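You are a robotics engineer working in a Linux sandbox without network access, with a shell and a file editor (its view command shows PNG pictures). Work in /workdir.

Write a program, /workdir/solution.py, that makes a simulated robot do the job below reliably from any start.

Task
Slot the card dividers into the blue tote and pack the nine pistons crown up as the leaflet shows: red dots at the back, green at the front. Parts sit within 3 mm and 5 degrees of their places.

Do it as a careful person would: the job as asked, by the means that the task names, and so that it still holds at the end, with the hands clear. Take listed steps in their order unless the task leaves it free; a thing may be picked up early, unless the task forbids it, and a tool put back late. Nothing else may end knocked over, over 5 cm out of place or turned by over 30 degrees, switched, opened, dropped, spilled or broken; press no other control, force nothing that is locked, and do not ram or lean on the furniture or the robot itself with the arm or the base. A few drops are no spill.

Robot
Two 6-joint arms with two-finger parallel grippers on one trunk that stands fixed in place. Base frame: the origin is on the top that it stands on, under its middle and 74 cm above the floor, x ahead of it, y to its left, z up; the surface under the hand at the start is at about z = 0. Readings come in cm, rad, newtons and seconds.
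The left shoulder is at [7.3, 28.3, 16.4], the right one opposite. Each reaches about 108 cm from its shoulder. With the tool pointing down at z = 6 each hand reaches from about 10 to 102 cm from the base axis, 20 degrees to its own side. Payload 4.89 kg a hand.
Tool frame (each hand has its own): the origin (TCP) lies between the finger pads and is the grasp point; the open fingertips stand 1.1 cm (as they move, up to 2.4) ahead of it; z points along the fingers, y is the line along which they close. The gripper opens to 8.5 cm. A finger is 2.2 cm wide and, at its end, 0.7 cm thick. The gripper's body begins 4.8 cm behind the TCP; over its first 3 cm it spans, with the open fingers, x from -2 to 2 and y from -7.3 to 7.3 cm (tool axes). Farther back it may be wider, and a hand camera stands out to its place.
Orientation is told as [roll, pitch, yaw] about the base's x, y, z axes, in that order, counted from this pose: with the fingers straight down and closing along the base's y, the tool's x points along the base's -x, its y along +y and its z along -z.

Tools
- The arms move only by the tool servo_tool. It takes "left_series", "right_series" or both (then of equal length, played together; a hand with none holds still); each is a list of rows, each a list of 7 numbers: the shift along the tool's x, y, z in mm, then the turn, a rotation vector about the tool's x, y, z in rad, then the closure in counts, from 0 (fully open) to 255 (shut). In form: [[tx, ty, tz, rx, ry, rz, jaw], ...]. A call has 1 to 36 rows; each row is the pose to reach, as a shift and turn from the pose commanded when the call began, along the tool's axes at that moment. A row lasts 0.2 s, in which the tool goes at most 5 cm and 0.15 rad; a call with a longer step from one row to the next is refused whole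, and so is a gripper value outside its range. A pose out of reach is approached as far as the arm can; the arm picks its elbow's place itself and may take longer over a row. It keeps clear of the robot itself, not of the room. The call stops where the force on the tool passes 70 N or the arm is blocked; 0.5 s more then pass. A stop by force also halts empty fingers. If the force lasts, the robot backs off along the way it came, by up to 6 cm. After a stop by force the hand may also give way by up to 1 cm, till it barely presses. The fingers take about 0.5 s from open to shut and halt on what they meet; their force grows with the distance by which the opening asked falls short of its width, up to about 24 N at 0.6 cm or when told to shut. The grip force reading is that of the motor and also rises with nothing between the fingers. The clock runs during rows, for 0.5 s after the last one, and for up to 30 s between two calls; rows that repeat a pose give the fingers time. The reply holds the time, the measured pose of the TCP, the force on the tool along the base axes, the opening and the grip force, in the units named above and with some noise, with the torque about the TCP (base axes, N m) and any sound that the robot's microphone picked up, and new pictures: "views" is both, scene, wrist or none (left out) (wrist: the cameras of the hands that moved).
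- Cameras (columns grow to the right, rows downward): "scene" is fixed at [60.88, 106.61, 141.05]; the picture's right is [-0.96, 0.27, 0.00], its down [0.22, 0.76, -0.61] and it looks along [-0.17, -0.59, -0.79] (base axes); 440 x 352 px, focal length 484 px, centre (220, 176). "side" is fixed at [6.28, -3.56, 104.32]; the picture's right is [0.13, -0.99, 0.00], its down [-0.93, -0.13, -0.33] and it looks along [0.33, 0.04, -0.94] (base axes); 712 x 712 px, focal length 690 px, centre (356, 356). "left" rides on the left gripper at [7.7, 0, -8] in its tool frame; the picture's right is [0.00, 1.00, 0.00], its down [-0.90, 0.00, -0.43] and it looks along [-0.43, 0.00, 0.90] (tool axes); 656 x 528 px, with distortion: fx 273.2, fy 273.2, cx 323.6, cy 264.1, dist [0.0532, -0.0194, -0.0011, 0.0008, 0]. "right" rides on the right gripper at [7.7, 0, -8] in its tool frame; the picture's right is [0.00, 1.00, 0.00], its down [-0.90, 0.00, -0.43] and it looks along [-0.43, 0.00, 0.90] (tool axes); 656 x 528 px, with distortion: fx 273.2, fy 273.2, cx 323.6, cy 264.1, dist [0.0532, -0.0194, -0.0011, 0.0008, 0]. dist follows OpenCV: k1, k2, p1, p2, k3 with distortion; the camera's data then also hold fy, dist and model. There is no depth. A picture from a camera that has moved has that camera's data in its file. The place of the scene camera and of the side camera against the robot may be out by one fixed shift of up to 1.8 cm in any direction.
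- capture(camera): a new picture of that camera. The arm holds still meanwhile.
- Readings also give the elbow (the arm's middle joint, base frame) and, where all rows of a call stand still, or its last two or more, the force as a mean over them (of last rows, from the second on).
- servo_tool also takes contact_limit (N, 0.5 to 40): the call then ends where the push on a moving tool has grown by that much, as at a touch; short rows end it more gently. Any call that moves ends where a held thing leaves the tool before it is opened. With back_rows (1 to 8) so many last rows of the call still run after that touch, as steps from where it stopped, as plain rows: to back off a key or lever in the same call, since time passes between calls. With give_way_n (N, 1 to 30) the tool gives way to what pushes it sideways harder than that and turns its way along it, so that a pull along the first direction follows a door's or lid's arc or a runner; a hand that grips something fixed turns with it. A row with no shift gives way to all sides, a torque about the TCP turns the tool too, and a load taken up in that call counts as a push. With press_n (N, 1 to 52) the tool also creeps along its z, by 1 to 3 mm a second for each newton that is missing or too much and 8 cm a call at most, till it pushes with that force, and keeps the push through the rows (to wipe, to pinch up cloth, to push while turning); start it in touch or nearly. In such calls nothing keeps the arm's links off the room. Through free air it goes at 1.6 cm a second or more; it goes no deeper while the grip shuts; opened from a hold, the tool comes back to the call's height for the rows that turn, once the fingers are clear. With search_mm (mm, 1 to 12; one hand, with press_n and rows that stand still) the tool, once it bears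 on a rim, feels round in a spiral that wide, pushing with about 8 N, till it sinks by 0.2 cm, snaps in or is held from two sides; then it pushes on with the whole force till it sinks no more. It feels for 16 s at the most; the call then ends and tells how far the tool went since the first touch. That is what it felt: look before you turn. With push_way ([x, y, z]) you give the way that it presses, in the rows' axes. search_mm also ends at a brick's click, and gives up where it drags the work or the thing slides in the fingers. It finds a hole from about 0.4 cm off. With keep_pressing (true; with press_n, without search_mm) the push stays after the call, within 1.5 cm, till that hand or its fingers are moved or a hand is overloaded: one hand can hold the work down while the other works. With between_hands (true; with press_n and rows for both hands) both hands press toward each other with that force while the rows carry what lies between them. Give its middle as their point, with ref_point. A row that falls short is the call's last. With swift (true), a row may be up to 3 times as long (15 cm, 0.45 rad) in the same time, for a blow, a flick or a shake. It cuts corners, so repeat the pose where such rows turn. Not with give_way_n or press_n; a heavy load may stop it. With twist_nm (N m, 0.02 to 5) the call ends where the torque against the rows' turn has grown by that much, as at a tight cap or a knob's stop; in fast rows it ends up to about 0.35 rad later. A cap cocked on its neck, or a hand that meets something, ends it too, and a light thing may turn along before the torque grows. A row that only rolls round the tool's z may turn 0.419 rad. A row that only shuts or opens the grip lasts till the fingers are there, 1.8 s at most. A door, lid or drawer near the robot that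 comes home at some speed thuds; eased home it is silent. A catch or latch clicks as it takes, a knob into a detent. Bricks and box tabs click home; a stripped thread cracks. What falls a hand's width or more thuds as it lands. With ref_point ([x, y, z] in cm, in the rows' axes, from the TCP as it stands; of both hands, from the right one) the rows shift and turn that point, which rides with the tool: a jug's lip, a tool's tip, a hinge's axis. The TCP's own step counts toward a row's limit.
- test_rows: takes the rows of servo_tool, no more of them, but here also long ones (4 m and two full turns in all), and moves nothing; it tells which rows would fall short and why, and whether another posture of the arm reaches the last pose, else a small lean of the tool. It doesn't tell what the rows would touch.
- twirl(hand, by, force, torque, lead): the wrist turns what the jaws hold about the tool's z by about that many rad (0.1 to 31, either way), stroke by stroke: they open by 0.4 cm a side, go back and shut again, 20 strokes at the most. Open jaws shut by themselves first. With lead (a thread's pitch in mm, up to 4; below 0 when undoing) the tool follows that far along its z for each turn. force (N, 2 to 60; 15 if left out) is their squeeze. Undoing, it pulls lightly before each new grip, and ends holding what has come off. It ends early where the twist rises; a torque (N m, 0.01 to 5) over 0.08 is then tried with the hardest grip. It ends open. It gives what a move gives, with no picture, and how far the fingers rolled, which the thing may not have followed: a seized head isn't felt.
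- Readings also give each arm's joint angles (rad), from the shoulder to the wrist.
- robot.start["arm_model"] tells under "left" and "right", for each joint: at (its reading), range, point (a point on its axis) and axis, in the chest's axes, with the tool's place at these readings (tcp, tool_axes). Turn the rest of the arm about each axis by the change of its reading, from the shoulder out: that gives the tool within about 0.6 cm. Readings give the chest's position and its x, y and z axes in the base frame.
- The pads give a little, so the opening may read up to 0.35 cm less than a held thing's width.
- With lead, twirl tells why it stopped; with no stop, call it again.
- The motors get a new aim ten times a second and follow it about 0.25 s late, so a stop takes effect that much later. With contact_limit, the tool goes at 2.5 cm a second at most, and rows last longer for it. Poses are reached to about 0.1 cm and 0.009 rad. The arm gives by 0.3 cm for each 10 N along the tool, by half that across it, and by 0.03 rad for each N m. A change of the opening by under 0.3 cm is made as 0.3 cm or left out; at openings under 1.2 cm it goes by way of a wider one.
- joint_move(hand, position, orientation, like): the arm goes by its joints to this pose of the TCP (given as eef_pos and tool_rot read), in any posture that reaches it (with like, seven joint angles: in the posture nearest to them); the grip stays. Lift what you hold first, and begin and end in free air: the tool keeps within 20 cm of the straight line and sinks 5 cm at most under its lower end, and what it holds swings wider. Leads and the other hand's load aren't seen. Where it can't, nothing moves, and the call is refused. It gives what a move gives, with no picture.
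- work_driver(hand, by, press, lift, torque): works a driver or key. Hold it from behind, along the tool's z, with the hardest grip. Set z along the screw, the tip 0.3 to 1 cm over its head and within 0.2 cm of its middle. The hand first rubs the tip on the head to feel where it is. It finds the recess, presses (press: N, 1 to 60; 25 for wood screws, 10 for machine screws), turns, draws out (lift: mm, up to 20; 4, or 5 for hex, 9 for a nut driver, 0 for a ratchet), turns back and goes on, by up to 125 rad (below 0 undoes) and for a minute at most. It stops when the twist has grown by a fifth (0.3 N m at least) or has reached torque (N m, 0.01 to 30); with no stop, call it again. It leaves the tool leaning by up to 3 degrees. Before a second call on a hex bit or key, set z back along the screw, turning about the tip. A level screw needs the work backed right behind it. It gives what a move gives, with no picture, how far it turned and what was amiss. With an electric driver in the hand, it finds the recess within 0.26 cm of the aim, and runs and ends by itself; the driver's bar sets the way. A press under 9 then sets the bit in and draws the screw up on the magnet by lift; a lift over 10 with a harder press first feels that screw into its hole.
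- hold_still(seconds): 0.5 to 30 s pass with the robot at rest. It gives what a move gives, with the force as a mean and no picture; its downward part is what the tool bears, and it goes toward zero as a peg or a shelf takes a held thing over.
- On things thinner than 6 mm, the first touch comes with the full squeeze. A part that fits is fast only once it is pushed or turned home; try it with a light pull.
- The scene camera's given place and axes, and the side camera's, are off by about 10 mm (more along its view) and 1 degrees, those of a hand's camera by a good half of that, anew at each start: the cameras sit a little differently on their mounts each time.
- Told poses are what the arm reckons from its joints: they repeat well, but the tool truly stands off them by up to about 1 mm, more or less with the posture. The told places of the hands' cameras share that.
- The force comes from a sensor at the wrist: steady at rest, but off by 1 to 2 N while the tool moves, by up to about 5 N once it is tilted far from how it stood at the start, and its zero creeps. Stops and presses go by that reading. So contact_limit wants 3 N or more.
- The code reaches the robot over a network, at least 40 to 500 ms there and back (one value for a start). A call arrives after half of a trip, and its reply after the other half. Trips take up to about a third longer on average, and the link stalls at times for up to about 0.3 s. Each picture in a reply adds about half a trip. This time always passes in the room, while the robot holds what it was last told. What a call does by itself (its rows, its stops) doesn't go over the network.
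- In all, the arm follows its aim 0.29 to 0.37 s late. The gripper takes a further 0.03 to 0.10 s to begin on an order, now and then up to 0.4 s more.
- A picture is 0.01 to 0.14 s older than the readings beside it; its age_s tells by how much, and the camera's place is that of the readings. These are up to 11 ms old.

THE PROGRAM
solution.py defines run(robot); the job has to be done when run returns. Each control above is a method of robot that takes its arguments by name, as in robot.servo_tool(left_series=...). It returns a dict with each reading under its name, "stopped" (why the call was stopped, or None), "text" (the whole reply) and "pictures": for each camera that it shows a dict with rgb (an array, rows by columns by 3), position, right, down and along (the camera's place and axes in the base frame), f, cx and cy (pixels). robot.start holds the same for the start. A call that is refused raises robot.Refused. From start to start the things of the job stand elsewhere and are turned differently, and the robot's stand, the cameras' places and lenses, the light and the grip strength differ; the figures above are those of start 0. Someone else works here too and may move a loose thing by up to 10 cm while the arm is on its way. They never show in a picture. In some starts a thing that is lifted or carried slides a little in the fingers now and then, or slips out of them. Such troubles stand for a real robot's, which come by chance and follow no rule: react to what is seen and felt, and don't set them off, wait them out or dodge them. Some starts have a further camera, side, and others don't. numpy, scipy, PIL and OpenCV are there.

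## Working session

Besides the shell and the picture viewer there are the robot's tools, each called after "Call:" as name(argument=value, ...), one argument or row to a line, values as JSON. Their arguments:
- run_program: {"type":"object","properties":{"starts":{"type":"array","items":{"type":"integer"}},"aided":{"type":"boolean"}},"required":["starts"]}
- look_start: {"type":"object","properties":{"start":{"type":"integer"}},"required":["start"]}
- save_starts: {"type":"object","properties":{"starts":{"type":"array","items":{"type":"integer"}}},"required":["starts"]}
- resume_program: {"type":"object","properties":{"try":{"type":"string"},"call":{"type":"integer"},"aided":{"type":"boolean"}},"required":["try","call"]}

Start 0 reads:
clock: 0.0
left_eef_pos: [65.44, 33.96, 30.44]
left_tool_rot: [0.0, 0.0, 0.0]
left_force: [0.0, 0.0, 0.0]
left_torque: [0.0, 0.0, 0.0]
left_opening: 8.53
left_grasp_force: 0.0
left_joint angles: [-0.091, 0.223, 0.0, 1.429, 1.653, 1.571, -0.091]
left_elbow: [15.41, 42.2, 57.8]
right_eef_pos: [57.66, -20.44, 29.86]
right_tool_rot: [0.0, 0.0, 0.0]
right_force: [0.0, 0.0, 0.0]
right_torque: [0.0, 0.0, 0.0]
right_opening: 8.53
right_grasp_force: 0.0
right_joint angles: [0.154, 0.127, 0.0, 1.559, 1.686, 1.571, 0.154]
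right_elbow: [11.21, -40.51, 58.6]
chest position: [0.0, -0.01, 16.38]
chest axes: [[1.0, -0.0002, 0.0], [0.0002, 1.0, 0.0], [0.0, 0.0, 1.0]]
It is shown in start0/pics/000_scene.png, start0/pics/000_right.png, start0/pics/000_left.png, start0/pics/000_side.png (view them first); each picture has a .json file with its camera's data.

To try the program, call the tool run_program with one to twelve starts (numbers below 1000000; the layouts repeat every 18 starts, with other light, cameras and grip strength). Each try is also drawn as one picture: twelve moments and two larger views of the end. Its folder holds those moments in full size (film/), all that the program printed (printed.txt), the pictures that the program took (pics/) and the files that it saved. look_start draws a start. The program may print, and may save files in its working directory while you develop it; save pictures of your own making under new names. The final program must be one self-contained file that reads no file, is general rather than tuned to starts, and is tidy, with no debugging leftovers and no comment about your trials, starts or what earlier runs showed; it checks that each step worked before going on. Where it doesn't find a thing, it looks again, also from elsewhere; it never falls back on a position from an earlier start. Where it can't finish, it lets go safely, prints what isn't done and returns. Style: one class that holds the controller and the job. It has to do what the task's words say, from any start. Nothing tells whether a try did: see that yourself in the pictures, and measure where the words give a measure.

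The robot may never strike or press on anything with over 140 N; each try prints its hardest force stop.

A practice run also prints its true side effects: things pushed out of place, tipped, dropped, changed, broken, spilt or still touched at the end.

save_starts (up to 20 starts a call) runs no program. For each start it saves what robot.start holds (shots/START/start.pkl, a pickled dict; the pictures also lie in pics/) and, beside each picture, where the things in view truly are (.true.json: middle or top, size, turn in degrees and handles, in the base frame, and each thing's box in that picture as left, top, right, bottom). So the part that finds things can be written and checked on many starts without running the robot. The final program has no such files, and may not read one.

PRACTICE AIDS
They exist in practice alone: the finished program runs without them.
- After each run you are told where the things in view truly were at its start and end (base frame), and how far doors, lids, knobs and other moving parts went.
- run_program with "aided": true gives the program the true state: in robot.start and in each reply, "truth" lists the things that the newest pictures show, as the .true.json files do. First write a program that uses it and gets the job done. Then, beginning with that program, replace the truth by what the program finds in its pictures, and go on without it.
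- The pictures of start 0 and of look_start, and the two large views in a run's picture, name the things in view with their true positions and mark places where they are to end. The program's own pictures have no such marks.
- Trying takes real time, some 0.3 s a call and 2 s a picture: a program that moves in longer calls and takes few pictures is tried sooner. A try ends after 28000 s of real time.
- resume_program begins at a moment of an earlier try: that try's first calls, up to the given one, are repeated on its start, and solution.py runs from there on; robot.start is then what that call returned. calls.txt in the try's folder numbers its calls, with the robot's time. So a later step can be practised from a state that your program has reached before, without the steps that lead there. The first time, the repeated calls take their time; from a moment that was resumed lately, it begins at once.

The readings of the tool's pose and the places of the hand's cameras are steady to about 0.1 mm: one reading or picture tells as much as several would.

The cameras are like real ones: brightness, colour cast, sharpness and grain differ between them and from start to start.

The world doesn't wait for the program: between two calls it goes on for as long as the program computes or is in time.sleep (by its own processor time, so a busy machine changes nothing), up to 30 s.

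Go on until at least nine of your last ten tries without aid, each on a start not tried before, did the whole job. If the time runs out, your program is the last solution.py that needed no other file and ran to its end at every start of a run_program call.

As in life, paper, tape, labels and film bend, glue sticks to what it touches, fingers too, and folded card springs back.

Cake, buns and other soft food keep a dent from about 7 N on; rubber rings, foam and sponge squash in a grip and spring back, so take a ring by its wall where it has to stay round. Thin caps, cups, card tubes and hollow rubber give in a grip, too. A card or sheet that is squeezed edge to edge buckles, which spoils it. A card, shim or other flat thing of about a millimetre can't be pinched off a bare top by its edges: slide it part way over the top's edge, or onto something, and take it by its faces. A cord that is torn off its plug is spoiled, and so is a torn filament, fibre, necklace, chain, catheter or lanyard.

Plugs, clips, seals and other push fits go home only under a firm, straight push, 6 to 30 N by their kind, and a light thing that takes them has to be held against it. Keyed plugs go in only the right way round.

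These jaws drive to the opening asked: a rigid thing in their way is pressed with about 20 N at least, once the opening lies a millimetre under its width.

```bash
cd /workdir; ls -laR . | head -50; cat start0/pics/*.json; nproc; free -g; python3 -c "import cv2, scipy, numpy; print(cv2.__version__, scipy.__version__, numpy.__version__)"; python3 --version
```

```text
.:
total 16
drwxr-xr-x  4 agent agent 4096 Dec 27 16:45 .
drwxr-xr-x 22 root  root  4096 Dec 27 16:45 ..
drwxr-xr-x  2 agent agent 4096 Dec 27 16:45 pics
drwxr-xr-x  3 agent agent 4096 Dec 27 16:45 start0

./pics:
total 8
drwxr-xr-x 2 agent agent 4096 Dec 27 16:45 .
drwxr-xr-x 4 agent agent 4096 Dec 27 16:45 ..

./start0:
total 12
drwxr-xr-x 3 agent agent 4096 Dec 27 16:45 .
drwxr-xr-x 4 agent agent 4096 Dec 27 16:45 ..
drwxr-xr-x 2 agent agent 4096 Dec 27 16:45 pics

./start0/pics:
total 1684
drwxr-xr-x 2 agent agent   4096 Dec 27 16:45 .
drwxr-xr-x 3 agent agent   4096 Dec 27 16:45 ..
-rw-r--r-- 1 agent agent    271 Jan  1  1970 000_left.json
-rw-r--r-- 1 agent agent 387201 Jan  1  1970 000_left.png
-rw-r--r-- 1 agent agent    271 Jan  1  1970 000_right.json
-rw-r--r-- 1 agent agent 419223 Jan  1  1970 000_right.png
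-rw-r--r-- 1 agent agent    195 Jan  1  1970 000_scene.json
-rw-r--r-- 1 agent agent 228361 Jan  1  1970 000_scene.png
-rw-r--r-- 1 agent agent    195 Jan  1  1970 000_side.json
-rw-r--r-- 1 agent agent 656165 Jan  1  1970 000_side.png
{"position": [57.82, 33.97, 38.41], "right": [0.0004, 1.0, 0.0005], "down": [0.9025, -0.0006, 0.4308], "along": [0.4308, 0.0002, -0.9025], "f": 273.2, "cx": 323.6, "cy": 264.1, "fy": 273.2, "dist": [0.0532, -0.0194, -0.0011, 0.0008, 0], "model": "radial", "age_s": 0.028}{"position": [49.9, -20.47, 37.79], "right": [0.0004, 1.0, 0.0005], "down": [0.9023, -0.0006, 0.4312], "along": [0.4312, 0.0003, -0.9023], "f": 273.2, "cx": 323.6, "cy": 264.1, "fy": 273.2, "dist": [0.0532, -0.0194, -0.0011, 0.0008, 0], "model": "radial", "age_s": 0.038}{"position": [60.88, 106.61, 141.05], "right": [-0.962, 0.273, 0.0], "down": [0.2164, 0.7626, -0.6096], "along": [-0.1664, -0.5864, -0.7927], "f": 483.6, "cx": 220.0, "cy": 176.0, "age_s": 0.037}{"position": [6.28, -3.56, 104.32], "right": [0.1329, -0.9911, 0.0], "down": [-0.9345, -0.1254, -0.3332], "along": [0.3302, 0.0443, -0.9429], "f": 689.7, "cx": 356.0, "cy": 356.0, "age_s": 0.053}2
               total        used        free      shared  buff/cache   available
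Mem:               3           0           3           0           0           3
Swap:              0           0           0
4.12.0 1.16.1 2.3.5
Python 3.13.15
```

View /workdir/start0/pics/000_scene.png

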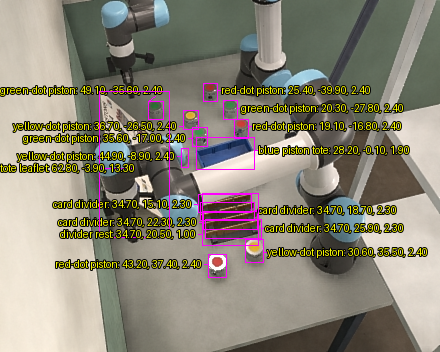

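View /workdir/start0/pics/000_side.png

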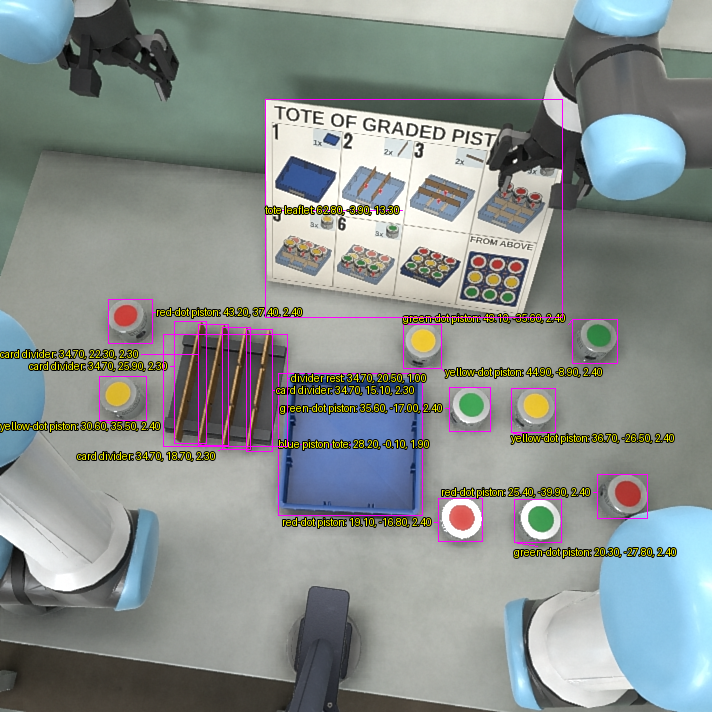

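View /workdir/start0/pics/000_left.png

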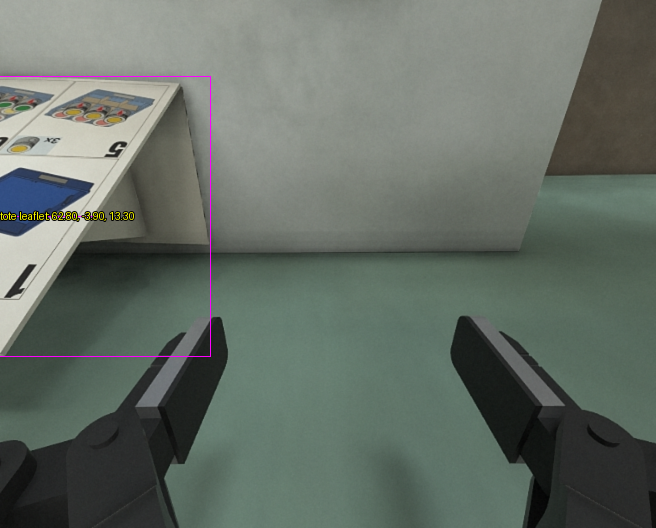

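View /workdir/start0/pics/000_right.png

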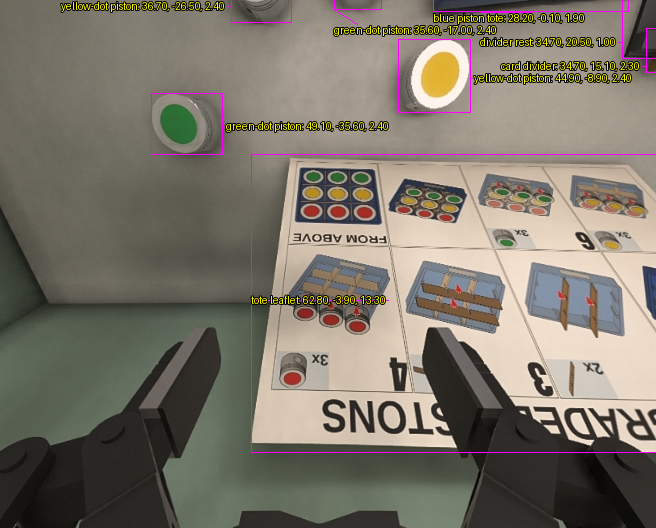

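Call:
save_starts(
  starts=[0,1,2,3,4,5,6,7,8,9,10,11,12,13,14,15,16,17],
)

```text
shots/0: start.pkl, pics/000_scene.true.json, pics/000_right.true.json, pics/000_left.true.json, pics/000_side.true.json
shots/1: start.pkl, pics/000_scene.true.json, pics/000_right.true.json, pics/000_left.true.json, pics/000_side.true.json
shots/2: start.pkl, pics/000_scene.true.json, pics/000_right.true.json, pics/000_left.true.json, pics/000_side.true.json
shots/3: start.pkl, pics/000_scene.true.json, pics/000_right.true.json, pics/000_left.true.json, pics/000_side.true.json
shots/4: start.pkl, pics/000_scene.true.json, pics/000_right.true.json, pics/000_left.true.json, pics/000_side.true.json
shots/5: start.pkl, pics/000_scene.true.json, pics/000_right.true.json, pics/000_left.true.json, pics/000_side.true.json
shots/6: start.pkl, pics/000_scene.true.json, pics/000_right.true.json, pics/000_left.true.json, pics/000_side.true.json
shots/7: start.pkl, pics/000_scene.true.json, pics/000_right.true.json, pics/000_left.true.json, pics/000_side.true.json
shots/8: start.pkl, pics/000_scene.true.json, pics/000_right.true.json, pics/000_left.true.json, pics/000_side.true.json
shots/9: start.pkl, pics/000_scene.true.json, pics/000_right.true.json, pics/000_left.true.json, pics/000_side.true.json
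shots/10: start.pkl, 
shots/11: start.pkl, pics/000_scene.true.json, pics/000_right.true.json, pics/000_left.true.json, pics/000_side.true.json
shots/12: start.pkl, pics/000_scene.true.json, pics/000_right.true.json, pics/000_left.true.json, pics/000_side.true.json
shots/13: start.pkl, pics/000_scene.true.json, pics/000_right.true.json, pics/000_left.true.json, pics/000_side.true.json
shots/14: start.pkl, pics/000_scene.true.json, pics/000_right.true.json, pics/000_left.true.json, pics/000_side.true.json
shots/15: start.pkl, 
shots/16: start.pkl, pics/000_scene.true.json, pics/000_right.true.json, pics/000_left.true.json, pics/000_side.true.json
shots/17: start.pkl, pics/000_scene.true.json, pics/000_right.true.json, pics/000_left.true.json, pics/000_side.true.json
```

```bash
cd /workdir; ls shots/0 shots/0/pics shots/10 shots/10/pics; cat shots/0/pics/000_side.true.json; echo; python3 -c "
import pickle
d=pickle.load(open('shots/0/start.pkl','rb'))
for k,v in d.items():
    if k=='pictures':
        for c,p in v.items(): print(c,{a:(b if a!='rgb' else b.shape) for a,b in p.items()})
    else: print(k,':',v)
"
```

```text
shots/0:
pics
start.pkl

shots/0/pics:
000_left.json
000_left.png
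000_left.true.json
000_right.json
000_right.png
000_right.true.json
000_scene.json
000_scene.png
000_scene.true.json
000_side.json
000_side.png
000_side.true.json

shots/10:
pics
start.pkl

shots/10/pics:
000_left.json
000_left.png
000_right.json
000_right.png
000_scene.json
000_scene.png
000_side.json
000_side.png
{"time_s": 0.0, "things": [{"name": "blue piston tote", "centre": [28.2, -0.1, 1.9], "size": [19.7, 19.7, 3.8], "yaw": -86.0, "tilt": 0, "foot_top_z": [0.0, 3.8], "box": [278, 373, 422, 515]}, {"name": "card divider", "centre": [34.7, 25.9, 2.3], "size": [0.3, 18.8, 3.4], "yaw": -90.0, "tilt": 180, "foot_top_z": [0.6, 4.0], "box": [174, 321, 206, 443]}, {"name": "card divider", "centre": [34.7, 22.3, 2.3], "size": [0.3, 18.8, 3.4], "yaw": -90.0, "tilt": 180, "foot_top_z": [0.6, 4.0], "box": [198, 324, 228, 445]}, {"name": "card divider", "centre": [34.7, 18.7, 2.3], "size": [0.3, 18.8, 3.4], "yaw": -90.0, "tilt": 0, "foot_top_z": [0.6, 4.0], "box": [222, 327, 250, 449]}, {"name": "card divider", "centre": [34.7, 15.1, 2.3], "size": [0.3, 18.8, 3.4], "yaw": -90.0, "tilt": 0, "foot_top_z": [0.6, 4.0], "box": [246, 329, 272, 451]}, {"name": "red-dot piston", "centre": [19.1, -16.8, 2.4], "size": [5.6, 5.6, 4.8], "yaw": -51.0, "tilt": 0, "foot_top_z": [0.0, 4.8], "box": [438, 498, 482, 541]}, {"name": "red-dot piston", "centre": [43.2, 37.4, 2.4], "size": [5.6, 5.6, 4.8], "yaw": -43.0, "tilt": 0, "foot_top_z": [0.0, 4.8], "box": [108, 299, 152, 343]}, {"name": "red-dot piston", "centre": [25.4, -39.9, 2.4], "size": [5.6, 5.6, 4.8], "yaw": -14.0, "tilt": 0, "foot_top_z": [0.0, 4.8], "box": [597, 474, 647, 518]}, {"name": "yellow-dot piston", "centre": [36.7, -26.5, 2.4], "size": [5.6, 5.6, 4.8], "yaw": 51.0, "tilt": 0, "foot_top_z": [0.0, 4.8], "box": [511, 388, 555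, 432]}, {"name": "yellow-dot piston", "centre": [44.9, -8.9, 2.4], "size": [5.6, 5.6, 4.8], "yaw": 81.0, "tilt": 0, "foot_top_z": [0.0, 4.8], "box": [403, 324, 441, 368]}, {"name": "yellow-dot piston", "centre": [30.6, 35.5, 2.4], "size": [5.6, 5.6, 4.8], "yaw": -102.0, "tilt": 0, "foot_top_z": [0.0, 4.8], "box": [99, 376, 146, 420]}, {"name": "green-dot piston", "centre": [35.6, -17.0, 2.4], "size": [5.6, 5.6, 4.8], "yaw": -146.0, "tilt": 0, "foot_top_z": [0.0, 4.8], "box": [449, 387, 490, 431]}, {"name": "green-dot piston", "centre": [49.1, -35.6, 2.4], "size": [5.6, 5.6, 4.8], "yaw": -95.0, "tilt": 0, "foot_top_z": [0.0, 4.8], "box": [572, 319, 617, 363]}, {"name": "green-dot piston", "centre": [20.3, -27.8, 2.4], "size": [5.6, 5.6, 4.8], "yaw": 93.0, "tilt": 0, "foot_top_z": [0.0, 4.8], "box": [514, 499, 561, 542]}, {"name": "tote leaflet", "centre": [62.8, -3.9, 13.3], "size": [42.0, 19.3, 26.5], "yaw": -92.0, "tilt": 0, "foot_top_z": [0.0, 26.5], "box": [265, 99, 562, 317]}, {"name": "divider rest", "centre": [34.7, 20.5, 1.0], "size": [16.4, 16.0, 1.9], "yaw": -90.0, "tilt": 0, "foot_top_z": [0.0, 1.9], "box": [163, 334, 287, 446]}]}
stopped : None
text : clock: 0.0
left_eef_pos: [65.44, 33.96, 30.44]
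left_tool_rot: [0.0, 0.0, 0.0]
left_force: [0.0, 0.0, 0.0]
left_torque: [0.0, 0.0, 0.0]
left_opening: 8.53
left_grasp_force: 0.0
left_joint angles: [-0.091, 0.223, 0.0, 1.429, 1.653, 1.571, -0.091]
left_elbow: [15.41, 42.2, 57.8]
right_eef_pos: [57.66, -20.44, 29.86]
right_tool_rot: [0.0, 0.0, 0.0]
right_force: [0.0, 0.0, 0.0]
right_torque: [0.0, 0.0, 0.0]
right_opening: 8.53
right_grasp_force: 0.0
right_joint angles: [0.154, 0.127, 0.0, 1.559, 1.686, 1.571, 0.154]
right_elbow: [11.21, -40.51, 58.6]
chest position: [0.0, -0.01, 16.38]
chest axes: [[1.0, -0.0002, 0.0], [0.0002, 1.0, 0.0], [0.0, 0.0, 1.0]]
clock : 0.0
left_eef_pos : [65.44, 33.96, 30.44]
left_tool_rot : [0.0, 0.0, 0.0]
left_force : [0.0, 0.0, 0.0]
left_torque : [0.0, 0.0, 0.0]
left_opening : 8.53
left_grasp_force : 0.0
left_joint angles : [-0.091, 0.223, 0.0, 1.429, 1.653, 1.571, -0.091]
left_elbow : [15.41, 42.2, 57.8]
right_eef_pos : [57.66, -20.44, 29.86]
right_tool_rot : [0.0, 0.0, 0.0]
right_force : [0.0, 0.0, 0.0]
right_torque : [0.0, 0.0, 0.0]
right_opening : 8.53
right_grasp_force : 0.0
right_joint angles : [0.154, 0.127, 0.0, 1.559, 1.686, 1.571, 0.154]
right_elbow : [11.21, -40.51, 58.6]
chest position : [0.0, -0.01, 16.38]
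chest axes : [[1.0, -0.0002, 0.0], [0.0002, 1.0, 0.0], [0.0, 0.0, 1.0]]
scene {'position': array([ 60.88, 106.61, 141.05]), 'right': array([-0.962,  0.273,  0.   ]), 'down': array([ 0.2164,  0.7626, -0.6096]), 'along': array([-0.1664, -0.5864, -0.7927]), 'f': 483.6, 'cx': 220.0, 'cy': 176.0, 'age_s': 0.037, 'rgb': (352, 440, 3)}
right {'position': array([ 49.9 , -20.47,  37.79]), 'right': array([4.e-04, 1.e+00, 5.e-04]), 'down': array([ 9.023e-01, -6.000e-04,  4.312e-01]), 'along': array([ 4.312e-01,  3.000e-04, -9.023e-01]), 'f': 273.2, 'cx': 323.6, 'cy': 264.1, 'fy': 273.2, 'dist': array([ 0.0532, -0.0194, -0.0011,  0.0008,  0.    ]), 'model': 'radial', 'age_s': 0.038, 'rgb': (528, 656, 3)}
left {'position': array([57.82, 33.97, 38.41]), 'right': array([4.e-04, 1.e+00, 5.e-04]), 'down': array([ 9.025e-01, -6.000e-04,  4.308e-01]), 'along': array([ 4.308e-01,  2.000e-04, -9.025e-01]), 'f': 273.2, 'cx': 323.6, 'cy': 264.1, 'fy': 273.2, 'dist': array([ 0.0532, -0.0194, -0.0011,  0.0008,  0.    ]), 'model': 'radial', 'age_s': 0.028, 'rgb': (528, 656, 3)}
side {'position': array([  6.28,  -3.56, 104.32]), 'right': array([ 0.1329, -0.9911,  0.    ]), 'down': array([-0.9345, -0.1254, -0.3332]), 'along': array([ 0.3302,  0.0443, -0.9429]), 'f': 689.7, 'cx': 356.0, 'cy': 356.0, 'age_s': 0.053, 'rgb': (712, 712, 3)}
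arm_model : {'left': {'at': [-0.09093, 0.22323, 0.0, 1.42925, 1.6523, 1.57097, -0.09058], 'range': [[-2.96706, 2.96706], [-1.65806, 1.95477], [0.0, 0.0], [0.03491, 2.86234], [-1.15192, 4.76475], [-2.96706, 2.96706], [-3.05433, 3.05433]], 'point': [[6.0, 42.0, 0.0], [7.25, 28.26, 0.0], [7.25, 28.26, 0.0], [15.43, 42.16, 41.45], [54.34, 45.7, 38.25], [55.49, 33.05, 38.25], [65.45, 33.96, 28.25]], 'axis': [[0.0, 0.0, -1.0], [-0.0908, 0.9959, 0.0], [0.0, 0.0, 0.0], [-0.0908, 0.9959, 0.0], [0.0908, -0.9959, 0.0], [0.9959, 0.0908, -0.0002], [0.0002, -0.0002, 1.0]], 'slides': [False, False, False, False, False, False, False], 'tcp': [65.44, 33.97, 14.04], 'tool_axes': [[-1.0, -0.0002, 0.0002], [-0.0002, 1.0, 0.0002], [-0.0002, 0.0002, -1.0]]}, 'right': {'at': [0.15359, 0.12758, 0.0, 1.5584, 1.68651, 1.57027, 0.15341], 'range': [[-2.96706, 2.96706], [-1.65806, 1.95477], [0.0, 0.0], [0.03491, 2.86234], [-1.15192, 4.76475], [-2.96706, 2.96706], [-3.05433, 3.05433]], 'point': [[6.0, -42.0, 0.0], [3.89, -28.36, 0.0], [3.89, -28.36, 0.0], [11.23, -40.48, 42.16], [49.72, -34.52, 37.65], [47.77, -21.97, 37.65], [57.66, -20.43, 27.66]], 'axis': [[0.0, 0.0, 1.0], [-0.1531, 0.9882, 0.0], [0.0, 0.0, 0.0], [-0.1531, 0.9882, 0.0], [0.1531, -0.9882, 0.0], [-0.9882, -0.1531, -0.0005], [0.0004, 0.0005, -1.0]], 'slides': [False, False, False, False, False, False, False], 'tcp': [57.66, -20.43, 13.45], 'tool_axes': [[-1.0, -0.0002, -0.0004], [-0.0002, 1.0, 0.0005], [0.0004, 0.0005, -1.0]]}}
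```

```bash
cd /workdir; mkdir -p dev; python3 -c "
import pickle, json, os, cv2, numpy as np
ims=[];sc=[]
for s in range(18):
    d=pickle.load(open(f'shots/{s}/start.pkl','rb'))
    print(s, list(d['pictures']), d['left_eef_pos'], d['left_tool_rot'], d['right_eef_pos'], d['right_tool_rot'], d['chest position'])
    for c in ['scene','side']:
        if c in d['pictures']:
            p=d['pictures'][c]; print('    ',c,p['position'],p['along'],p['f'],p['rgb'].shape)
    p=d['pictures']['left']; print('     left',p['f'],p['rgb'].shape,p.get('dist'),p['along'])
    f=f'shots/{s}/pics/000_side.true.json'
    if os.path.exists(f):
        t=json.load(open(f))['things']
        for o in t:
            if 'piston' not in o['name'] or 'tote' in o['name']: print('       ',o['name'],o['centre'],o['size'],o['yaw'],o['tilt'])
        print('        ',[(o['name'][0],*o['centre'][:2],o['tilt']) for o in t if 'dot' in o['name']])
"
```

```text
0 ['scene', 'right', 'left', 'side'] [65.44, 33.96, 30.44] [0.0, 0.0, 0.0] [57.66, -20.44, 29.86] [0.0, 0.0, 0.0] [0.0, -0.01, 16.38]
     scene [ 60.88 106.61 141.05] [-0.1664 -0.5864 -0.7927] 483.6 (352, 440, 3)
     side [  6.28  -3.56 104.32] [ 0.3302  0.0443 -0.9429] 689.7 (712, 712, 3)
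     left 273.2 (528, 656, 3) [ 0.0532 -0.0194 -0.0011  0.0008  0.    ] [ 4.308e-01  2.000e-04 -9.025e-01]
        blue piston tote [28.2, -0.1, 1.9] [19.7, 19.7, 3.8] -86.0 0
        card divider [34.7, 25.9, 2.3] [0.3, 18.8, 3.4] -90.0 180
        card divider [34.7, 22.3, 2.3] [0.3, 18.8, 3.4] -90.0 180
        card divider [34.7, 18.7, 2.3] [0.3, 18.8, 3.4] -90.0 0
        card divider [34.7, 15.1, 2.3] [0.3, 18.8, 3.4] -90.0 0
        tote leaflet [62.8, -3.9, 13.3] [42.0, 19.3, 26.5] -92.0 0
        divider rest [34.7, 20.5, 1.0] [16.4, 16.0, 1.9] -90.0 0
         [('r', 19.1, -16.8, 0), ('r', 43.2, 37.4, 0), ('r', 25.4, -39.9, 0), ('y', 36.7, -26.5, 0), ('y', 44.9, -8.9, 0), ('y', 30.6, 35.5, 0), ('g', 35.6, -17.0, 0), ('g', 49.1, -35.6, 0), ('g', 20.3, -27.8, 0)]
1 ['scene', 'right', 'left', 'side'] [58.97, 29.24, 24.14] [0.0, -0.002, 0.002] [68.18, -27.07, 26.61] [0.0, 0.0, 0.0] [-0.01, 0.0, 16.41]
     scene [ 37.99  83.83 114.36] [-0.0491 -0.5696 -0.8205] 483.6 (352, 440, 3)
     side [  9.68   8.63 103.24] [ 0.3239 -0.0231 -0.9458] 656.7 (712, 712, 3)
     left 273.2 (528, 656, 3) [ 0.0532 -0.0194 -0.0011  0.0008  0.    ] [ 0.4303  0.0014 -0.9027]
        blue piston tote [33.3, 4.5, 1.9] [19.7, 19.7, 3.8] -81.0 0
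        card divider [34.7, 30.9, 2.3] [0.3, 18.8, 3.4] -90.0 180
        card divider [34.7, 27.3, 2.3] [0.3, 18.8, 3.4] -90.0 180
        card divider [34.7, 23.7, 2.3] [0.3, 18.8, 3.4] -90.0 0
        card divider [34.7, 20.1, 2.3] [0.3, 18.8, 3.4] -90.0 0
        tote leaflet [62.7, 3.4, 13.3] [42.0, 19.3, 26.5] -91.0 0
        divider rest [34.7, 25.5, 1.0] [16.4, 16.0, 1.9] -90.0 0
         [('r', 19.7, -14.1, 0), ('r', 42.0, 41.6, 0), ('r', 17.9, -32.5, 0), ('y', 36.7, -21.5, 0), ('y', 47.9, -17.7, 0), ('y', 32.0, 41.5, 0), ('g', 37.7, -11.6, 0), ('g', 47.1, -29.9, 0), ('g', 20.7, -23.6, 0)]
2 ['scene', 'right', 'left', 'side'] [55.48, 8.04, 34.88] [0.0, 0.0, 0.002] [57.87, -41.74, 30.86] [0.0, 0.0, 0.0] [0.0, -0.0, 16.41]
     scene [27.5  70.62 63.58] [ 0.0336 -0.8029 -0.5952] 388.9 (352, 440, 3)
     side [-47.38 161.4  126.55] [ 0.3703 -0.7743 -0.5132] 978.1 (712, 712, 3)
     left 273.2 (528, 656, 3) [ 0.0532 -0.0194 -0.0011  0.0008  0.    ] [ 0.4295  0.0012 -0.9031]
        blue piston tote [28.7, -4.8, 1.9] [19.7, 19.7, 3.8] -89.0 0
        card divider [29.7, 20.9, 2.3] [0.3, 18.8, 3.4] -90.0 180
        card divider [29.7, 17.3, 2.3] [0.3, 18.8, 3.4] -90.0 180
        card divider [29.7, 13.7, 2.3] [0.3, 18.8, 3.4] -90.0 0
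        card divider [29.7, 10.1, 2.3] [0.3, 18.8, 3.4] -90.0 0
        tote leaflet [55.7, -2.7, 13.3] [42.0, 19.3, 26.5] -90.0 0
        divider rest [29.7, 15.5, 1.0] [16.4, 16.0, 1.9] -90.0 0
         [('r', 20.2, -21.6, 0), ('r', 35.7, 29.2, 0), ('r', 20.6, -42.5, 0), ('y', 31.7, -31.5, 0), ('y', 40.8, -27.5, 0), ('y', 11.2, 28.3, 0), ('g', 31.8, -21.5, 0), ('g', 32.8, -43.5, 0), ('g', 9.4, -18.9, 0)]
3 ['scene', 'right', 'left', 'side'] [52.72, 19.02, 26.54] [0.0, 0.002, -0.002] [54.07, -28.91, 30.66] [0.0, 0.0, 0.0] [-0.02, 0.01, 16.4]
     scene [12.53 72.21 64.68] [ 0.2223 -0.7008 -0.6778] 406.4 (352, 440, 3)
     side [  9.19  -4.33 102.55] [ 0.2439  0.0545 -0.9683] 683.3 (712, 712, 3)
     left 273.2 (528, 656, 3) [ 0.0532 -0.0194 -0.0011  0.0008  0.    ] [ 4.304e-01 -3.000e-04 -9.026e-01]
        blue piston tote [28.8, -0.9, 1.9] [19.7, 19.7, 3.8] -85.0 0
        card divider [33.8, 25.5, 2.3] [0.3, 18.8, 3.4] -90.0 180
        card divider [33.8, 21.9, 2.3] [0.3, 18.8, 3.4] -90.0 180
        card divider [33.8, 18.3, 2.3] [0.3, 18.8, 3.4] -90.0 0
        card divider [33.8, 14.7, 2.3] [0.3, 18.8, 3.4] -90.0 0
        tote leaflet [60.3, 7.6, 13.3] [42.0, 19.3, 26.5] -90.0 0
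        divider rest [33.8, 20.1, 1.0] [16.4, 16.0, 1.9] -90.0 0
         [('r', 27.2, -16.5, 0), ('r', 38.8, 37.2, 0), ('r', 14.9, -26.5, 0), ('y', 36.7, -26.5, 0), ('y', 46.6, -21.9, 0), ('y', 24.3, 38.5, 0), ('g', 38.5, -16.6, 0), ('g', 26.0, -36.6, 0), ('g', 23.4, -25.4, 0)]
4 ['scene', 'right', 'left', 'side'] [53.58, 16.71, 24.32] [0.0, 0.0, 0.0] [48.83, -27.7, 28.63] [0.0, 0.0, -0.002] [0.01, -0.01, 16.39]
     scene [ 39.1   94.63 143.76] [-0.0663 -0.5647 -0.8226] 483.6 (352, 440, 3)
     side [  5.96   3.73 100.31] [ 0.2715 -0.0475 -0.9613] 664.0 (712, 712, 3)
     left 273.2 (528, 656, 3) [ 0.0532 -0.0194 -0.0011  0.0008  0.    ] [ 4.311e-01 -9.000e-04 -9.024e-01]
        blue piston tote [31.7, -6.7, 1.9] [19.7, 19.7, 3.8] -97.0 0
        card divider [29.4, 20.1, 2.3] [0.3, 18.8, 3.4] -89.0 180
        card divider [29.5, 16.5, 2.3] [0.3, 18.8, 3.4] -89.0 180
        card divider [29.6, 12.9, 2.3] [0.3, 18.8, 3.4] -89.0 0
        card divider [29.7, 9.3, 2.3] [0.3, 18.8, 3.4] -89.0 0
        tote leaflet [56.8, 0.3, 13.3] [42.0, 19.3, 26.5] -87.0 0
        divider rest [29.5, 14.7, 1.0] [16.4, 16.0, 1.9] -89.0 0
         [('r', 13.2, -18.8, 0), ('r', 39.0, 31.1, 0), ('r', 12.8, -29.1, 0), ('y', 36.6, -32.7, 0), ('y', 40.2, -23.1, 0), ('y', 11.1, 26.0, 0), ('g', 30.9, -23.9, 0), ('g', 23.6, -41.2, 0), ('g', 24.4, -32.5, 0)]
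5 ['scene', 'right', 'left', 'side'] [51.06, 23.16, 34.78] [0.002, -0.002, 0.0] [48.96, -27.35, 29.05] [0.0, 0.0, 0.002] [-0.01, -0.0, 16.39]
     scene [ 31.7   94.2  152.89] [-0.0266 -0.5302 -0.8474] 483.6 (352, 440, 3)
     side [  3.27  17.42 102.41] [ 0.3396 -0.1427 -0.9297] 719.2 (712, 712, 3)
     left 273.2 (528, 656, 3) [ 0.0532 -0.0194 -0.0011  0.0008  0.    ] [ 4.317e-01  7.000e-04 -9.020e-01]
        blue piston tote [28.6, 0.3, 1.9] [19.7, 19.7, 3.8] -93.0 0
        card divider [34.7, 25.9, 2.3] [0.3, 18.8, 3.4] -90.0 180
        card divider [34.7, 22.3, 2.3] [0.3, 18.8, 3.4] -90.0 180
        card divider [34.7, 18.7, 2.3] [0.3, 18.8, 3.4] -90.0 0
        card divider [34.7, 15.1, 2.3] [0.3, 18.8, 3.4] -90.0 0
        tote leaflet [62.1, -2.8, 13.3] [42.0, 19.3, 26.5] -91.0 0
        divider rest [34.7, 20.5, 1.0] [16.4, 16.0, 1.9] -90.0 0
         [('r', 20.0, -18.0, 0), ('r', 45.6, 34.5, 0), ('r', 22.3, -35.8, 0), ('y', 36.7, -26.5, 0), ('y', 46.3, -22.9, 0), ('y', 20.1, 35.3, 0), ('g', 36.6, -16.9, 0), ('g', 46.9, -35.6, 0), ('g', 20.0, -25.6, 0)]
6 ['scene', 'right', 'left', 'side'] [54.96, 11.39, 28.23] [0.0, 0.0, 0.0] [55.41, -29.17, 34.22] [0.0, 0.0, 0.0] [-0.01, -0.0, 16.41]
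     scene [-8.63 -1.12 81.2 ] [ 0.4169 -0.0633 -0.9068] 193.3 (352, 440, 3)
     side [ 33.25 -22.72 104.99] [-0.0906  0.182  -0.9791] 645.9 (712, 712, 3)
     left 273.2 (528, 656, 3) [ 0.0532 -0.0194 -0.0011  0.0008  0.    ] [ 4.294e-01 -6.000e-04 -9.031e-01]
        blue piston tote [24.1, -5.9, 1.9] [19.7, 19.7, 3.8] 85.0 0
        card divider [29.7, 20.9, 2.3] [0.3, 18.8, 3.4] -90.0 180
        card divider [29.7, 17.3, 2.3] [0.3, 18.8, 3.4] -90.0 180
        card divider [29.7, 13.7, 2.3] [0.3, 18.8, 3.4] -90.0 0
        card divider [29.7, 10.1, 2.3] [0.3, 18.8, 3.4] -90.0 0
        tote leaflet [57.7, -8.5, 13.3] [42.0, 19.3, 26.5] -91.0 0
        divider rest [29.7, 15.5, 1.0] [16.4, 16.0, 1.9] -90.0 0
         [('r', 23.0, -22.6, 0), ('r', 39.8, 31.8, 0), ('r', 22.3, -44.9, 0), ('y', 33.4, -31.5, 0), ('y', 40.8, -20.1, 0), ('y', 18.0, 32.3, 0), ('g', 32.1, -21.4, 0), ('g', 36.7, -40.7, 0), ('g', 14.0, -22.2, 0)]
7 ['scene', 'right', 'left', 'side'] [53.35, 30.21, 26.55] [0.0, 0.0, 0.0] [53.84, -15.62, 29.86] [0.002, 0.0, -0.002] [0.02, -0.01, 16.41]
     scene [ 17.82  81.18 109.38] [ 0.1521 -0.5976 -0.7872] 483.6 (352, 440, 3)
     side [  4.91  -0.8  103.14] [ 0.2864  0.0191 -0.9579] 704.0 (712, 712, 3)
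     left 273.2 (528, 656, 3) [ 0.0532 -0.0194 -0.0011  0.0008  0.    ] [ 0.4279 -0.     -0.9038]
        blue piston tote [29.8, -0.4, 1.9] [19.7, 19.7, 3.8] -88.0 0
        card divider [34.7, 25.9, 2.3] [0.3, 18.8, 3.4] -90.0 180
        card divider [34.7, 22.3, 2.3] [0.3, 18.8, 3.4] -90.0 180
        card divider [34.7, 18.7, 2.3] [0.3, 18.8, 3.4] -90.0 0
        card divider [34.7, 15.1, 2.3] [0.3, 18.8, 3.4] -90.0 0
        tote leaflet [62.5, -0.3, 13.3] [42.0, 19.3, 26.5] -89.0 0
        divider rest [34.7, 20.5, 1.0] [16.4, 16.0, 1.9] -90.0 0
         [('r', 21.9, -16.8, 0), ('r', 51.9, 35.3, 0), ('r', 21.3, -37.4, 0), ('y', 36.7, -26.5, 0), ('y', 45.4, -6.5, 0), ('y', 17.3, 28.5, 0), ('g', 34.4, -16.9, 0), ('g', 45.6, -32.2, 0), ('g', 17.4, -25.5, 0)]
8 ['scene', 'right', 'left', 'side'] [44.63, 46.81, 24.34] [0.0, 0.0, 0.0] [47.44, 0.94, 28.08] [0.0, 0.0, 0.0] [0.0, 0.02, 16.4]
     scene [-16.   143.33 100.12] [ 0.2501 -0.7709 -0.5857] 483.6 (352, 440, 3)
     side [  1.96   9.04 102.22] [ 0.226   0.0141 -0.974 ] 723.8 (712, 712, 3)
     left 273.2 (528, 656, 3) [ 0.0532 -0.0194 -0.0011  0.0008  0.    ] [ 4.310e-01 -8.000e-04 -9.023e-01]
        blue piston tote [20.4, 9.4, 1.9] [19.7, 19.7, 3.8] -86.0 0
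        card divider [24.7, 35.9, 2.3] [0.3, 18.8, 3.4] -90.0 180
        card divider [24.7, 32.3, 2.3] [0.3, 18.8, 3.4] -90.0 180
        card divider [24.7, 28.7, 2.3] [0.3, 18.8, 3.4] -90.0 0
        card divider [24.7, 25.1, 2.3] [0.3, 18.8, 3.4] -90.0 0
        tote leaflet [52.0, -1.2, 13.3] [42.0, 19.3, 26.5] -90.0 0
        divider rest [24.7, 30.5, 1.0] [16.4, 16.0, 1.9] -90.0 0
         [('r', 16.9, -5.6, 0), ('r', 40.7, 36.9, 0), ('r', 11.4, -26.6, 0), ('y', 26.7, -16.5, 0), ('y', 35.9, 0.6, 0), ('y', 20.6, 45.8, 0), ('g', 26.9, -6.9, 0), ('g', 36.4, -22.2, 0), ('g', 8.5, -11.5, 0)]
9 ['scene', 'right', 'left', 'side'] [55.13, 21.97, 31.19] [0.0, 0.0, -0.002] [63.93, -29.98, 30.95] [0.0, 0.0, 0.0] [-0.01, 0.0, 16.4]
     scene [ 47.64 100.57  75.05] [-0.1586 -0.8086 -0.5665] 483.6 (352, 440, 3)
     side [ 8.59  5.56 98.77] [ 0.3442 -0.0663 -0.9365] 676.5 (712, 712, 3)
     left 273.2 (528, 656, 3) [ 0.0532 -0.0194 -0.0011  0.0008  0.    ] [ 0.4302 -0.0015 -0.9027]
        blue piston tote [30.4, 0.1, 1.9] [19.7, 19.7, 3.8] -85.0 0
        card divider [34.7, 25.9, 2.3] [0.3, 18.8, 3.4] -90.0 180
        card divider [34.7, 22.3, 2.3] [0.3, 18.8, 3.4] -90.0 180
        card divider [34.7, 18.7, 2.3] [0.3, 18.8, 3.4] -90.0 0
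        card divider [34.7, 15.1, 2.3] [0.3, 18.8, 3.4] -90.0 0
        tote leaflet [60.7, -0.7, 13.3] [42.0, 19.3, 26.5] -88.0 0
        divider rest [34.7, 20.5, 1.0] [16.4, 16.0, 1.9] -90.0 0
         [('r', 24.0, -18.3, 0), ('r', 49.0, 31.4, 0), ('r', 24.7, -37.9, 0), ('y', 40.8, -26.4, 0), ('y', 45.7, -17.5, 0), ('y', 15.5, 25.8, 0), ('g', 34.9, -16.8, 0), ('g', 41.2, -39.5, 0), ('g', 30.6, -27.6, 0)]
10 ['scene', 'right', 'left', 'side'] [49.51, 26.39, 25.98] [0.0, 0.002, 0.0] [51.32, -28.2, 26.01] [0.0, 0.0, 0.0] [0.02, -0.01, 16.4]
     scene [ 22.6   80.96 116.96] [ 0.0062 -0.5272 -0.8497] 483.6 (352, 440, 3)
     side [  3.     0.96 103.65] [ 0.2923  0.0611 -0.9544] 664.1 (712, 712, 3)
     left 273.2 (528, 656, 3) [ 0.0532 -0.0194 -0.0011  0.0008  0.    ] [ 4.287e-01  9.000e-04 -9.035e-01]
11 ['scene', 'right', 'left', 'side'] [52.39, 20.01, 27.24] [0.0, 0.002, 0.0] [52.27, -20.38, 25.03] [0.0, 0.0, 0.0] [0.01, 0.02, 16.42]
     scene [26.64 71.94 70.16] [ 0.0579 -0.683  -0.7281] 483.6 (352, 440, 3)
     side [4.2600e+00 2.0000e-02 1.0128e+02] [ 0.3199  0.0406 -0.9466] 763.8 (712, 712, 3)
     left 273.2 (528, 656, 3) [ 0.0532 -0.0194 -0.0011  0.0008  0.    ] [ 4.292e-01  3.000e-04 -9.032e-01]
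        blue piston tote [34.6, -1.0, 1.9] [19.7, 19.7, 3.8] -86.0 0
        card divider [34.9, 25.8, 2.3] [0.3, 18.8, 3.4] -90.0 180
        card divider [34.9, 22.2, 2.3] [0.3, 18.8, 3.4] -90.0 180
        card divider [34.9, 18.6, 2.3] [0.3, 18.8, 3.4] -90.0 0
        card divider [34.9, 15.0, 2.3] [0.3, 18.8, 3.4] -90.0 0
        tote leaflet [61.9, 2.1, 13.3] [42.0, 19.3, 26.5] -93.0 0
        divider rest [34.9, 20.4, 1.0] [16.4, 16.0, 1.9] -90.0 0
         [('r', 16.3, -12.4, 0), ('r', 39.7, 35.0, 0), ('r', 18.5, -29.7, 0), ('y', 36.7, -26.0, 0), ('y', 46.5, -16.5, 0), ('y', 18.6, 28.9, 0), ('g', 36.7, -17.5, 0), ('g', 49.3, -30.9, 0), ('g', 28.2, -26.9, 0)]
12 ['scene', 'right', 'left', 'side'] [60.61, 34.96, 26.54] [0.0, 0.0, 0.0] [52.99, -18.42, 27.84] [0.0, -0.002, 0.0] [0.01, -0.01, 16.41]
     scene [-21.71 136.68 100.53] [ 0.339  -0.7491 -0.5692] 483.6 (352, 440, 3)
     side [  4.    -5.88 101.17] [ 0.3459  0.1078 -0.932 ] 749.0 (712, 712, 3)
     left 273.2 (528, 656, 3) [ 0.0532 -0.0194 -0.0011  0.0008  0.    ] [ 4.311e-01  8.000e-04 -9.023e-01]
        blue piston tote [26.3, 5.5, 1.9] [19.7, 19.7, 3.8] -91.0 0
        card divider [29.7, 30.9, 2.3] [0.3, 18.8, 3.4] -90.0 180
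        card divider [29.7, 27.3, 2.3] [0.3, 18.8, 3.4] -90.0 180
        card divider [29.7, 23.7, 2.3] [0.3, 18.8, 3.4] -90.0 0
        card divider [29.7, 20.1, 2.3] [0.3, 18.8, 3.4] -90.0 0
        tote leaflet [55.9, 0.8, 13.3] [42.0, 19.3, 26.5] -92.0 0
        divider rest [29.7, 25.5, 1.0] [16.4, 16.0, 1.9] -90.0 0
         [('r', 12.8, -12.2, 0), ('r', 39.3, 39.2, 0), ('r', 10.7, -27.8, 0), ('y', 31.7, -21.5, 0), ('y', 40.2, -18.6, 0), ('y', 26.7, 43.7, 0), ('g', 27.6, -11.5, 0), ('g', 41.4, -30.9, 0), ('g', 20.9, -25.5, 0)]
13 ['scene', 'right', 'left', 'side'] [64.45, 26.23, 29.85] [0.0, 0.0, 0.0] [49.46, -26.4, 33.04] [0.002, 0.0, 0.0] [-0.01, -0.01, 16.41]
     scene [ -5.42 100.72  76.63] [ 0.3368 -0.746  -0.5745] 483.6 (352, 440, 3)
     side [  9.93 -13.   103.12] [ 0.2844  0.1596 -0.9453] 682.7 (712, 712, 3)
     left 273.2 (528, 656, 3) [ 0.0532 -0.0194 -0.0011  0.0008  0.    ] [ 4.318e-01 -1.000e-04 -9.020e-01]
        blue piston tote [29.2, -0.3, 1.9] [19.7, 19.7, 3.8] -86.0 0
        card divider [29.7, 25.9, 2.3] [0.3, 18.8, 3.4] -90.0 180
        card divider [29.7, 22.3, 2.3] [0.3, 18.8, 3.4] -90.0 180
        card divider [29.7, 18.7, 2.3] [0.3, 18.8, 3.4] -90.0 0
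        card divider [29.7, 15.1, 2.3] [0.3, 18.8, 3.4] -90.0 0
        tote leaflet [56.4, 3.4, 13.3] [42.0, 19.3, 26.5] -90.0 0
         [('r', 19.9, -16.2, 0), ('r', 40.4, 34.2, 0), ('r', 13.5, -26.7, 0), ('y', 42.0, -27.4, 0), ('y', 40.0, -16.4, 0), ('y', 23.3, 37.2, 0), ('g', 32.0, -18.7, 0), ('g', 20.2, -39.1, 0), ('g', 30.9, -28.8, 0)]
14 ['scene', 'right', 'left', 'side'] [55.03, 22.89, 29.32] [0.0, 0.0, 0.0] [68.07, -34.02, 28.54] [0.0, 0.0, 0.0] [-0.01, 0.0, 16.39]
     scene [ 17.03  75.69 113.8 ] [ 0.1394 -0.5727 -0.8078] 438.7 (352, 440, 3)
     side [ 2.24 77.4  42.12] [ 0.4259 -0.8199 -0.3825] 901.6 (712, 712, 3)
     left 273.2 (528, 656, 3) [ 0.0532 -0.0194 -0.0011  0.0008  0.    ] [ 4.297e-01 -5.000e-04 -9.029e-01]
        blue piston tote [31.3, 0.1, 1.9] [19.7, 19.7, 3.8] -90.0 0
        card divider [28.1, 25.6, 2.3] [0.3, 18.8, 3.4] -91.0 180
        card divider [28.0, 22.0, 2.3] [0.3, 18.8, 3.4] -91.0 180
        card divider [27.9, 18.4, 2.3] [0.3, 18.8, 3.4] -91.0 0
        card divider [27.8, 14.8, 2.3] [0.3, 18.8, 3.4] -91.0 0
        tote leaflet [61.1, 1.5, 13.3] [42.0, 19.3, 26.5] -90.0 0
        divider rest [28.0, 20.2, 1.0] [16.4, 16.0, 1.9] -91.0 0
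         [('r', 15.4, -15.3, 0), ('r', 42.4, 32.2, 0), ('r', 19.7, -28.5, 0), ('y', 36.7, -26.5, 0), ('y', 46.0, -19.5, 0), ('y', 31.6, 38.3, 0), ('g', 35.2, -17.4, 0), ('g', 27.7, -41.5, 0), ('g', 27.7, -26.5, 0)]
15 ['scene', 'right', 'left', 'side'] [62.52, 23.13, 25.85] [0.0, 0.0, 0.0] [60.03, -19.85, 29.9] [0.0, 0.0, 0.002] [-0.01, -0.01, 16.41]
     scene [ 43.4   78.22 111.15] [-0.1068 -0.5502 -0.8282] 483.6 (352, 440, 3)
     side [-22.01 100.5   59.8 ] [ 0.4657 -0.7875 -0.4036] 978.1 (712, 712, 3)
     left 273.2 (528, 656, 3) [ 0.0532 -0.0194 -0.0011  0.0008  0.    ] [ 4.290e-01  1.000e-04 -9.033e-01]
16 ['scene', 'right', 'left', 'side'] [65.24, 32.34, 26.13] [0.0, 0.0, 0.0] [56.13, -24.86, 25.6] [0.0, 0.0, 0.0] [-0.0, -0.0, 16.41]
     scene [-17.19  99.65  63.92] [ 0.4679 -0.7597 -0.4516] 483.6 (352, 440, 3)
     side [ 46.25  20.17 102.23] [-0.1307 -0.1559 -0.9791] 745.0 (712, 712, 3)
     left 273.2 (528, 656, 3) [ 0.0532 -0.0194 -0.0011  0.0008  0.    ] [ 4.297e-01  2.000e-04 -9.030e-01]
        blue piston tote [30.5, 0.0, 1.9] [19.7, 19.7, 3.8] -91.0 0
        card divider [34.7, 25.9, 2.3] [0.3, 18.8, 3.4] -90.0 180
        card divider [34.7, 22.3, 2.3] [0.3, 18.8, 3.4] -90.0 180
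        card divider [34.7, 18.7, 2.3] [0.3, 18.8, 3.4] -90.0 0
        card divider [34.7, 15.1, 2.3] [0.3, 18.8, 3.4] -90.0 0
        tote leaflet [61.2, -7.0, 13.3] [42.0, 19.3, 26.5] -88.0 0
        divider rest [34.7, 20.5, 1.0] [16.4, 16.0, 1.9] -90.0 0
         [('r', 20.3, -15.4, 0), ('r', 47.0, 35.9, 0), ('r', 16.4, -25.1, 0), ('y', 36.7, -26.5, 0), ('y', 45.5, -22.9, 0), ('y', 24.7, 34.1, 0), ('g', 36.1, -17.0, 0), ('g', 27.1, -35.9, 0), ('g', 25.9, -25.5, 0)]
17 ['scene', 'right', 'left', 'side'] [56.63, 30.66, 31.75] [-0.003, 0.0, 0.002] [59.06, -24.34, 32.28] [-0.002, 0.0, -0.001] [-0.01, 0.01, 16.4]
     scene [ -1.14  18.43 134.17] [ 0.3396 -0.153  -0.928 ] 483.6 (352, 440, 3)
     side [ 33.05 -26.35 100.96] [-0.0096  0.2923 -0.9563] 653.5 (712, 712, 3)
     left 273.2 (528, 656, 3) [ 0.0532 -0.0194 -0.0011  0.0008  0.    ] [ 0.4273 -0.0024 -0.9041]
        blue piston tote [36.3, -0.6, 1.9] [19.7, 19.7, 3.8] -90.0 0
        card divider [34.7, 25.9, 2.3] [0.3, 18.8, 3.4] -90.0 180
        card divider [34.7, 22.3, 2.3] [0.3, 18.8, 3.4] -90.0 180
        card divider [34.7, 18.7, 2.3] [0.3, 18.8, 3.4] -90.0 0
        card divider [34.7, 15.1, 2.3] [0.3, 18.8, 3.4] -90.0 0
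        tote leaflet [63.6, -1.0, 13.3] [42.0, 19.3, 26.5] -90.0 0
        divider rest [34.7, 20.5, 1.0] [16.4, 16.0, 1.9] -90.0 0
         [('r', 20.7, -8.8, 0), ('r', 43.1, 35.6, 0), ('r', 19.4, -35.6, 0), ('y', 37.0, -26.3, 0), ('y', 47.6, -20.7, 0), ('y', 28.7, 38.8, 0), ('g', 31.0, -17.1, 0), ('g', 46.7, -32.5, 0), ('g', 19.4, -21.2, 0)]
```

```bash
cd /workdir; python3 -c "
import pickle, json, os, cv2, numpy as np
for c,name,sz in [('side','side',(400,400)),('scene','scene',(440,352))]:
  for part in range(2):
    ims=[]
    for s in range(part*9,part*9+9):
        d=pickle.load(open(f'shots/{s}/start.pkl','rb'))
        im=cv2.resize(d['pictures'][c]['rgb'][:,:,::-1],sz,interpolation=cv2.INTER_AREA).copy()
        cv2.putText(im,str(s),(5,25),0,0.9,(0,255,255),2)
        ims.append(im)
    cv2.imwrite(f'dev/{name}{part}.png',np.vstack([np.hstack(ims[i*3:i*3+3]) for i in range(3)]))
d=pickle.load(open(f'shots/0/start.pkl','rb'))
im=d['pictures']['side']['rgb'][:,:,::-1]
cv2.imwrite('dev/a.png',cv2.resize(im[90:530,150:570],None,fx=3,fy=3,interpolation=cv2.INTER_CUBIC))
"
```

```text
(no output)
```

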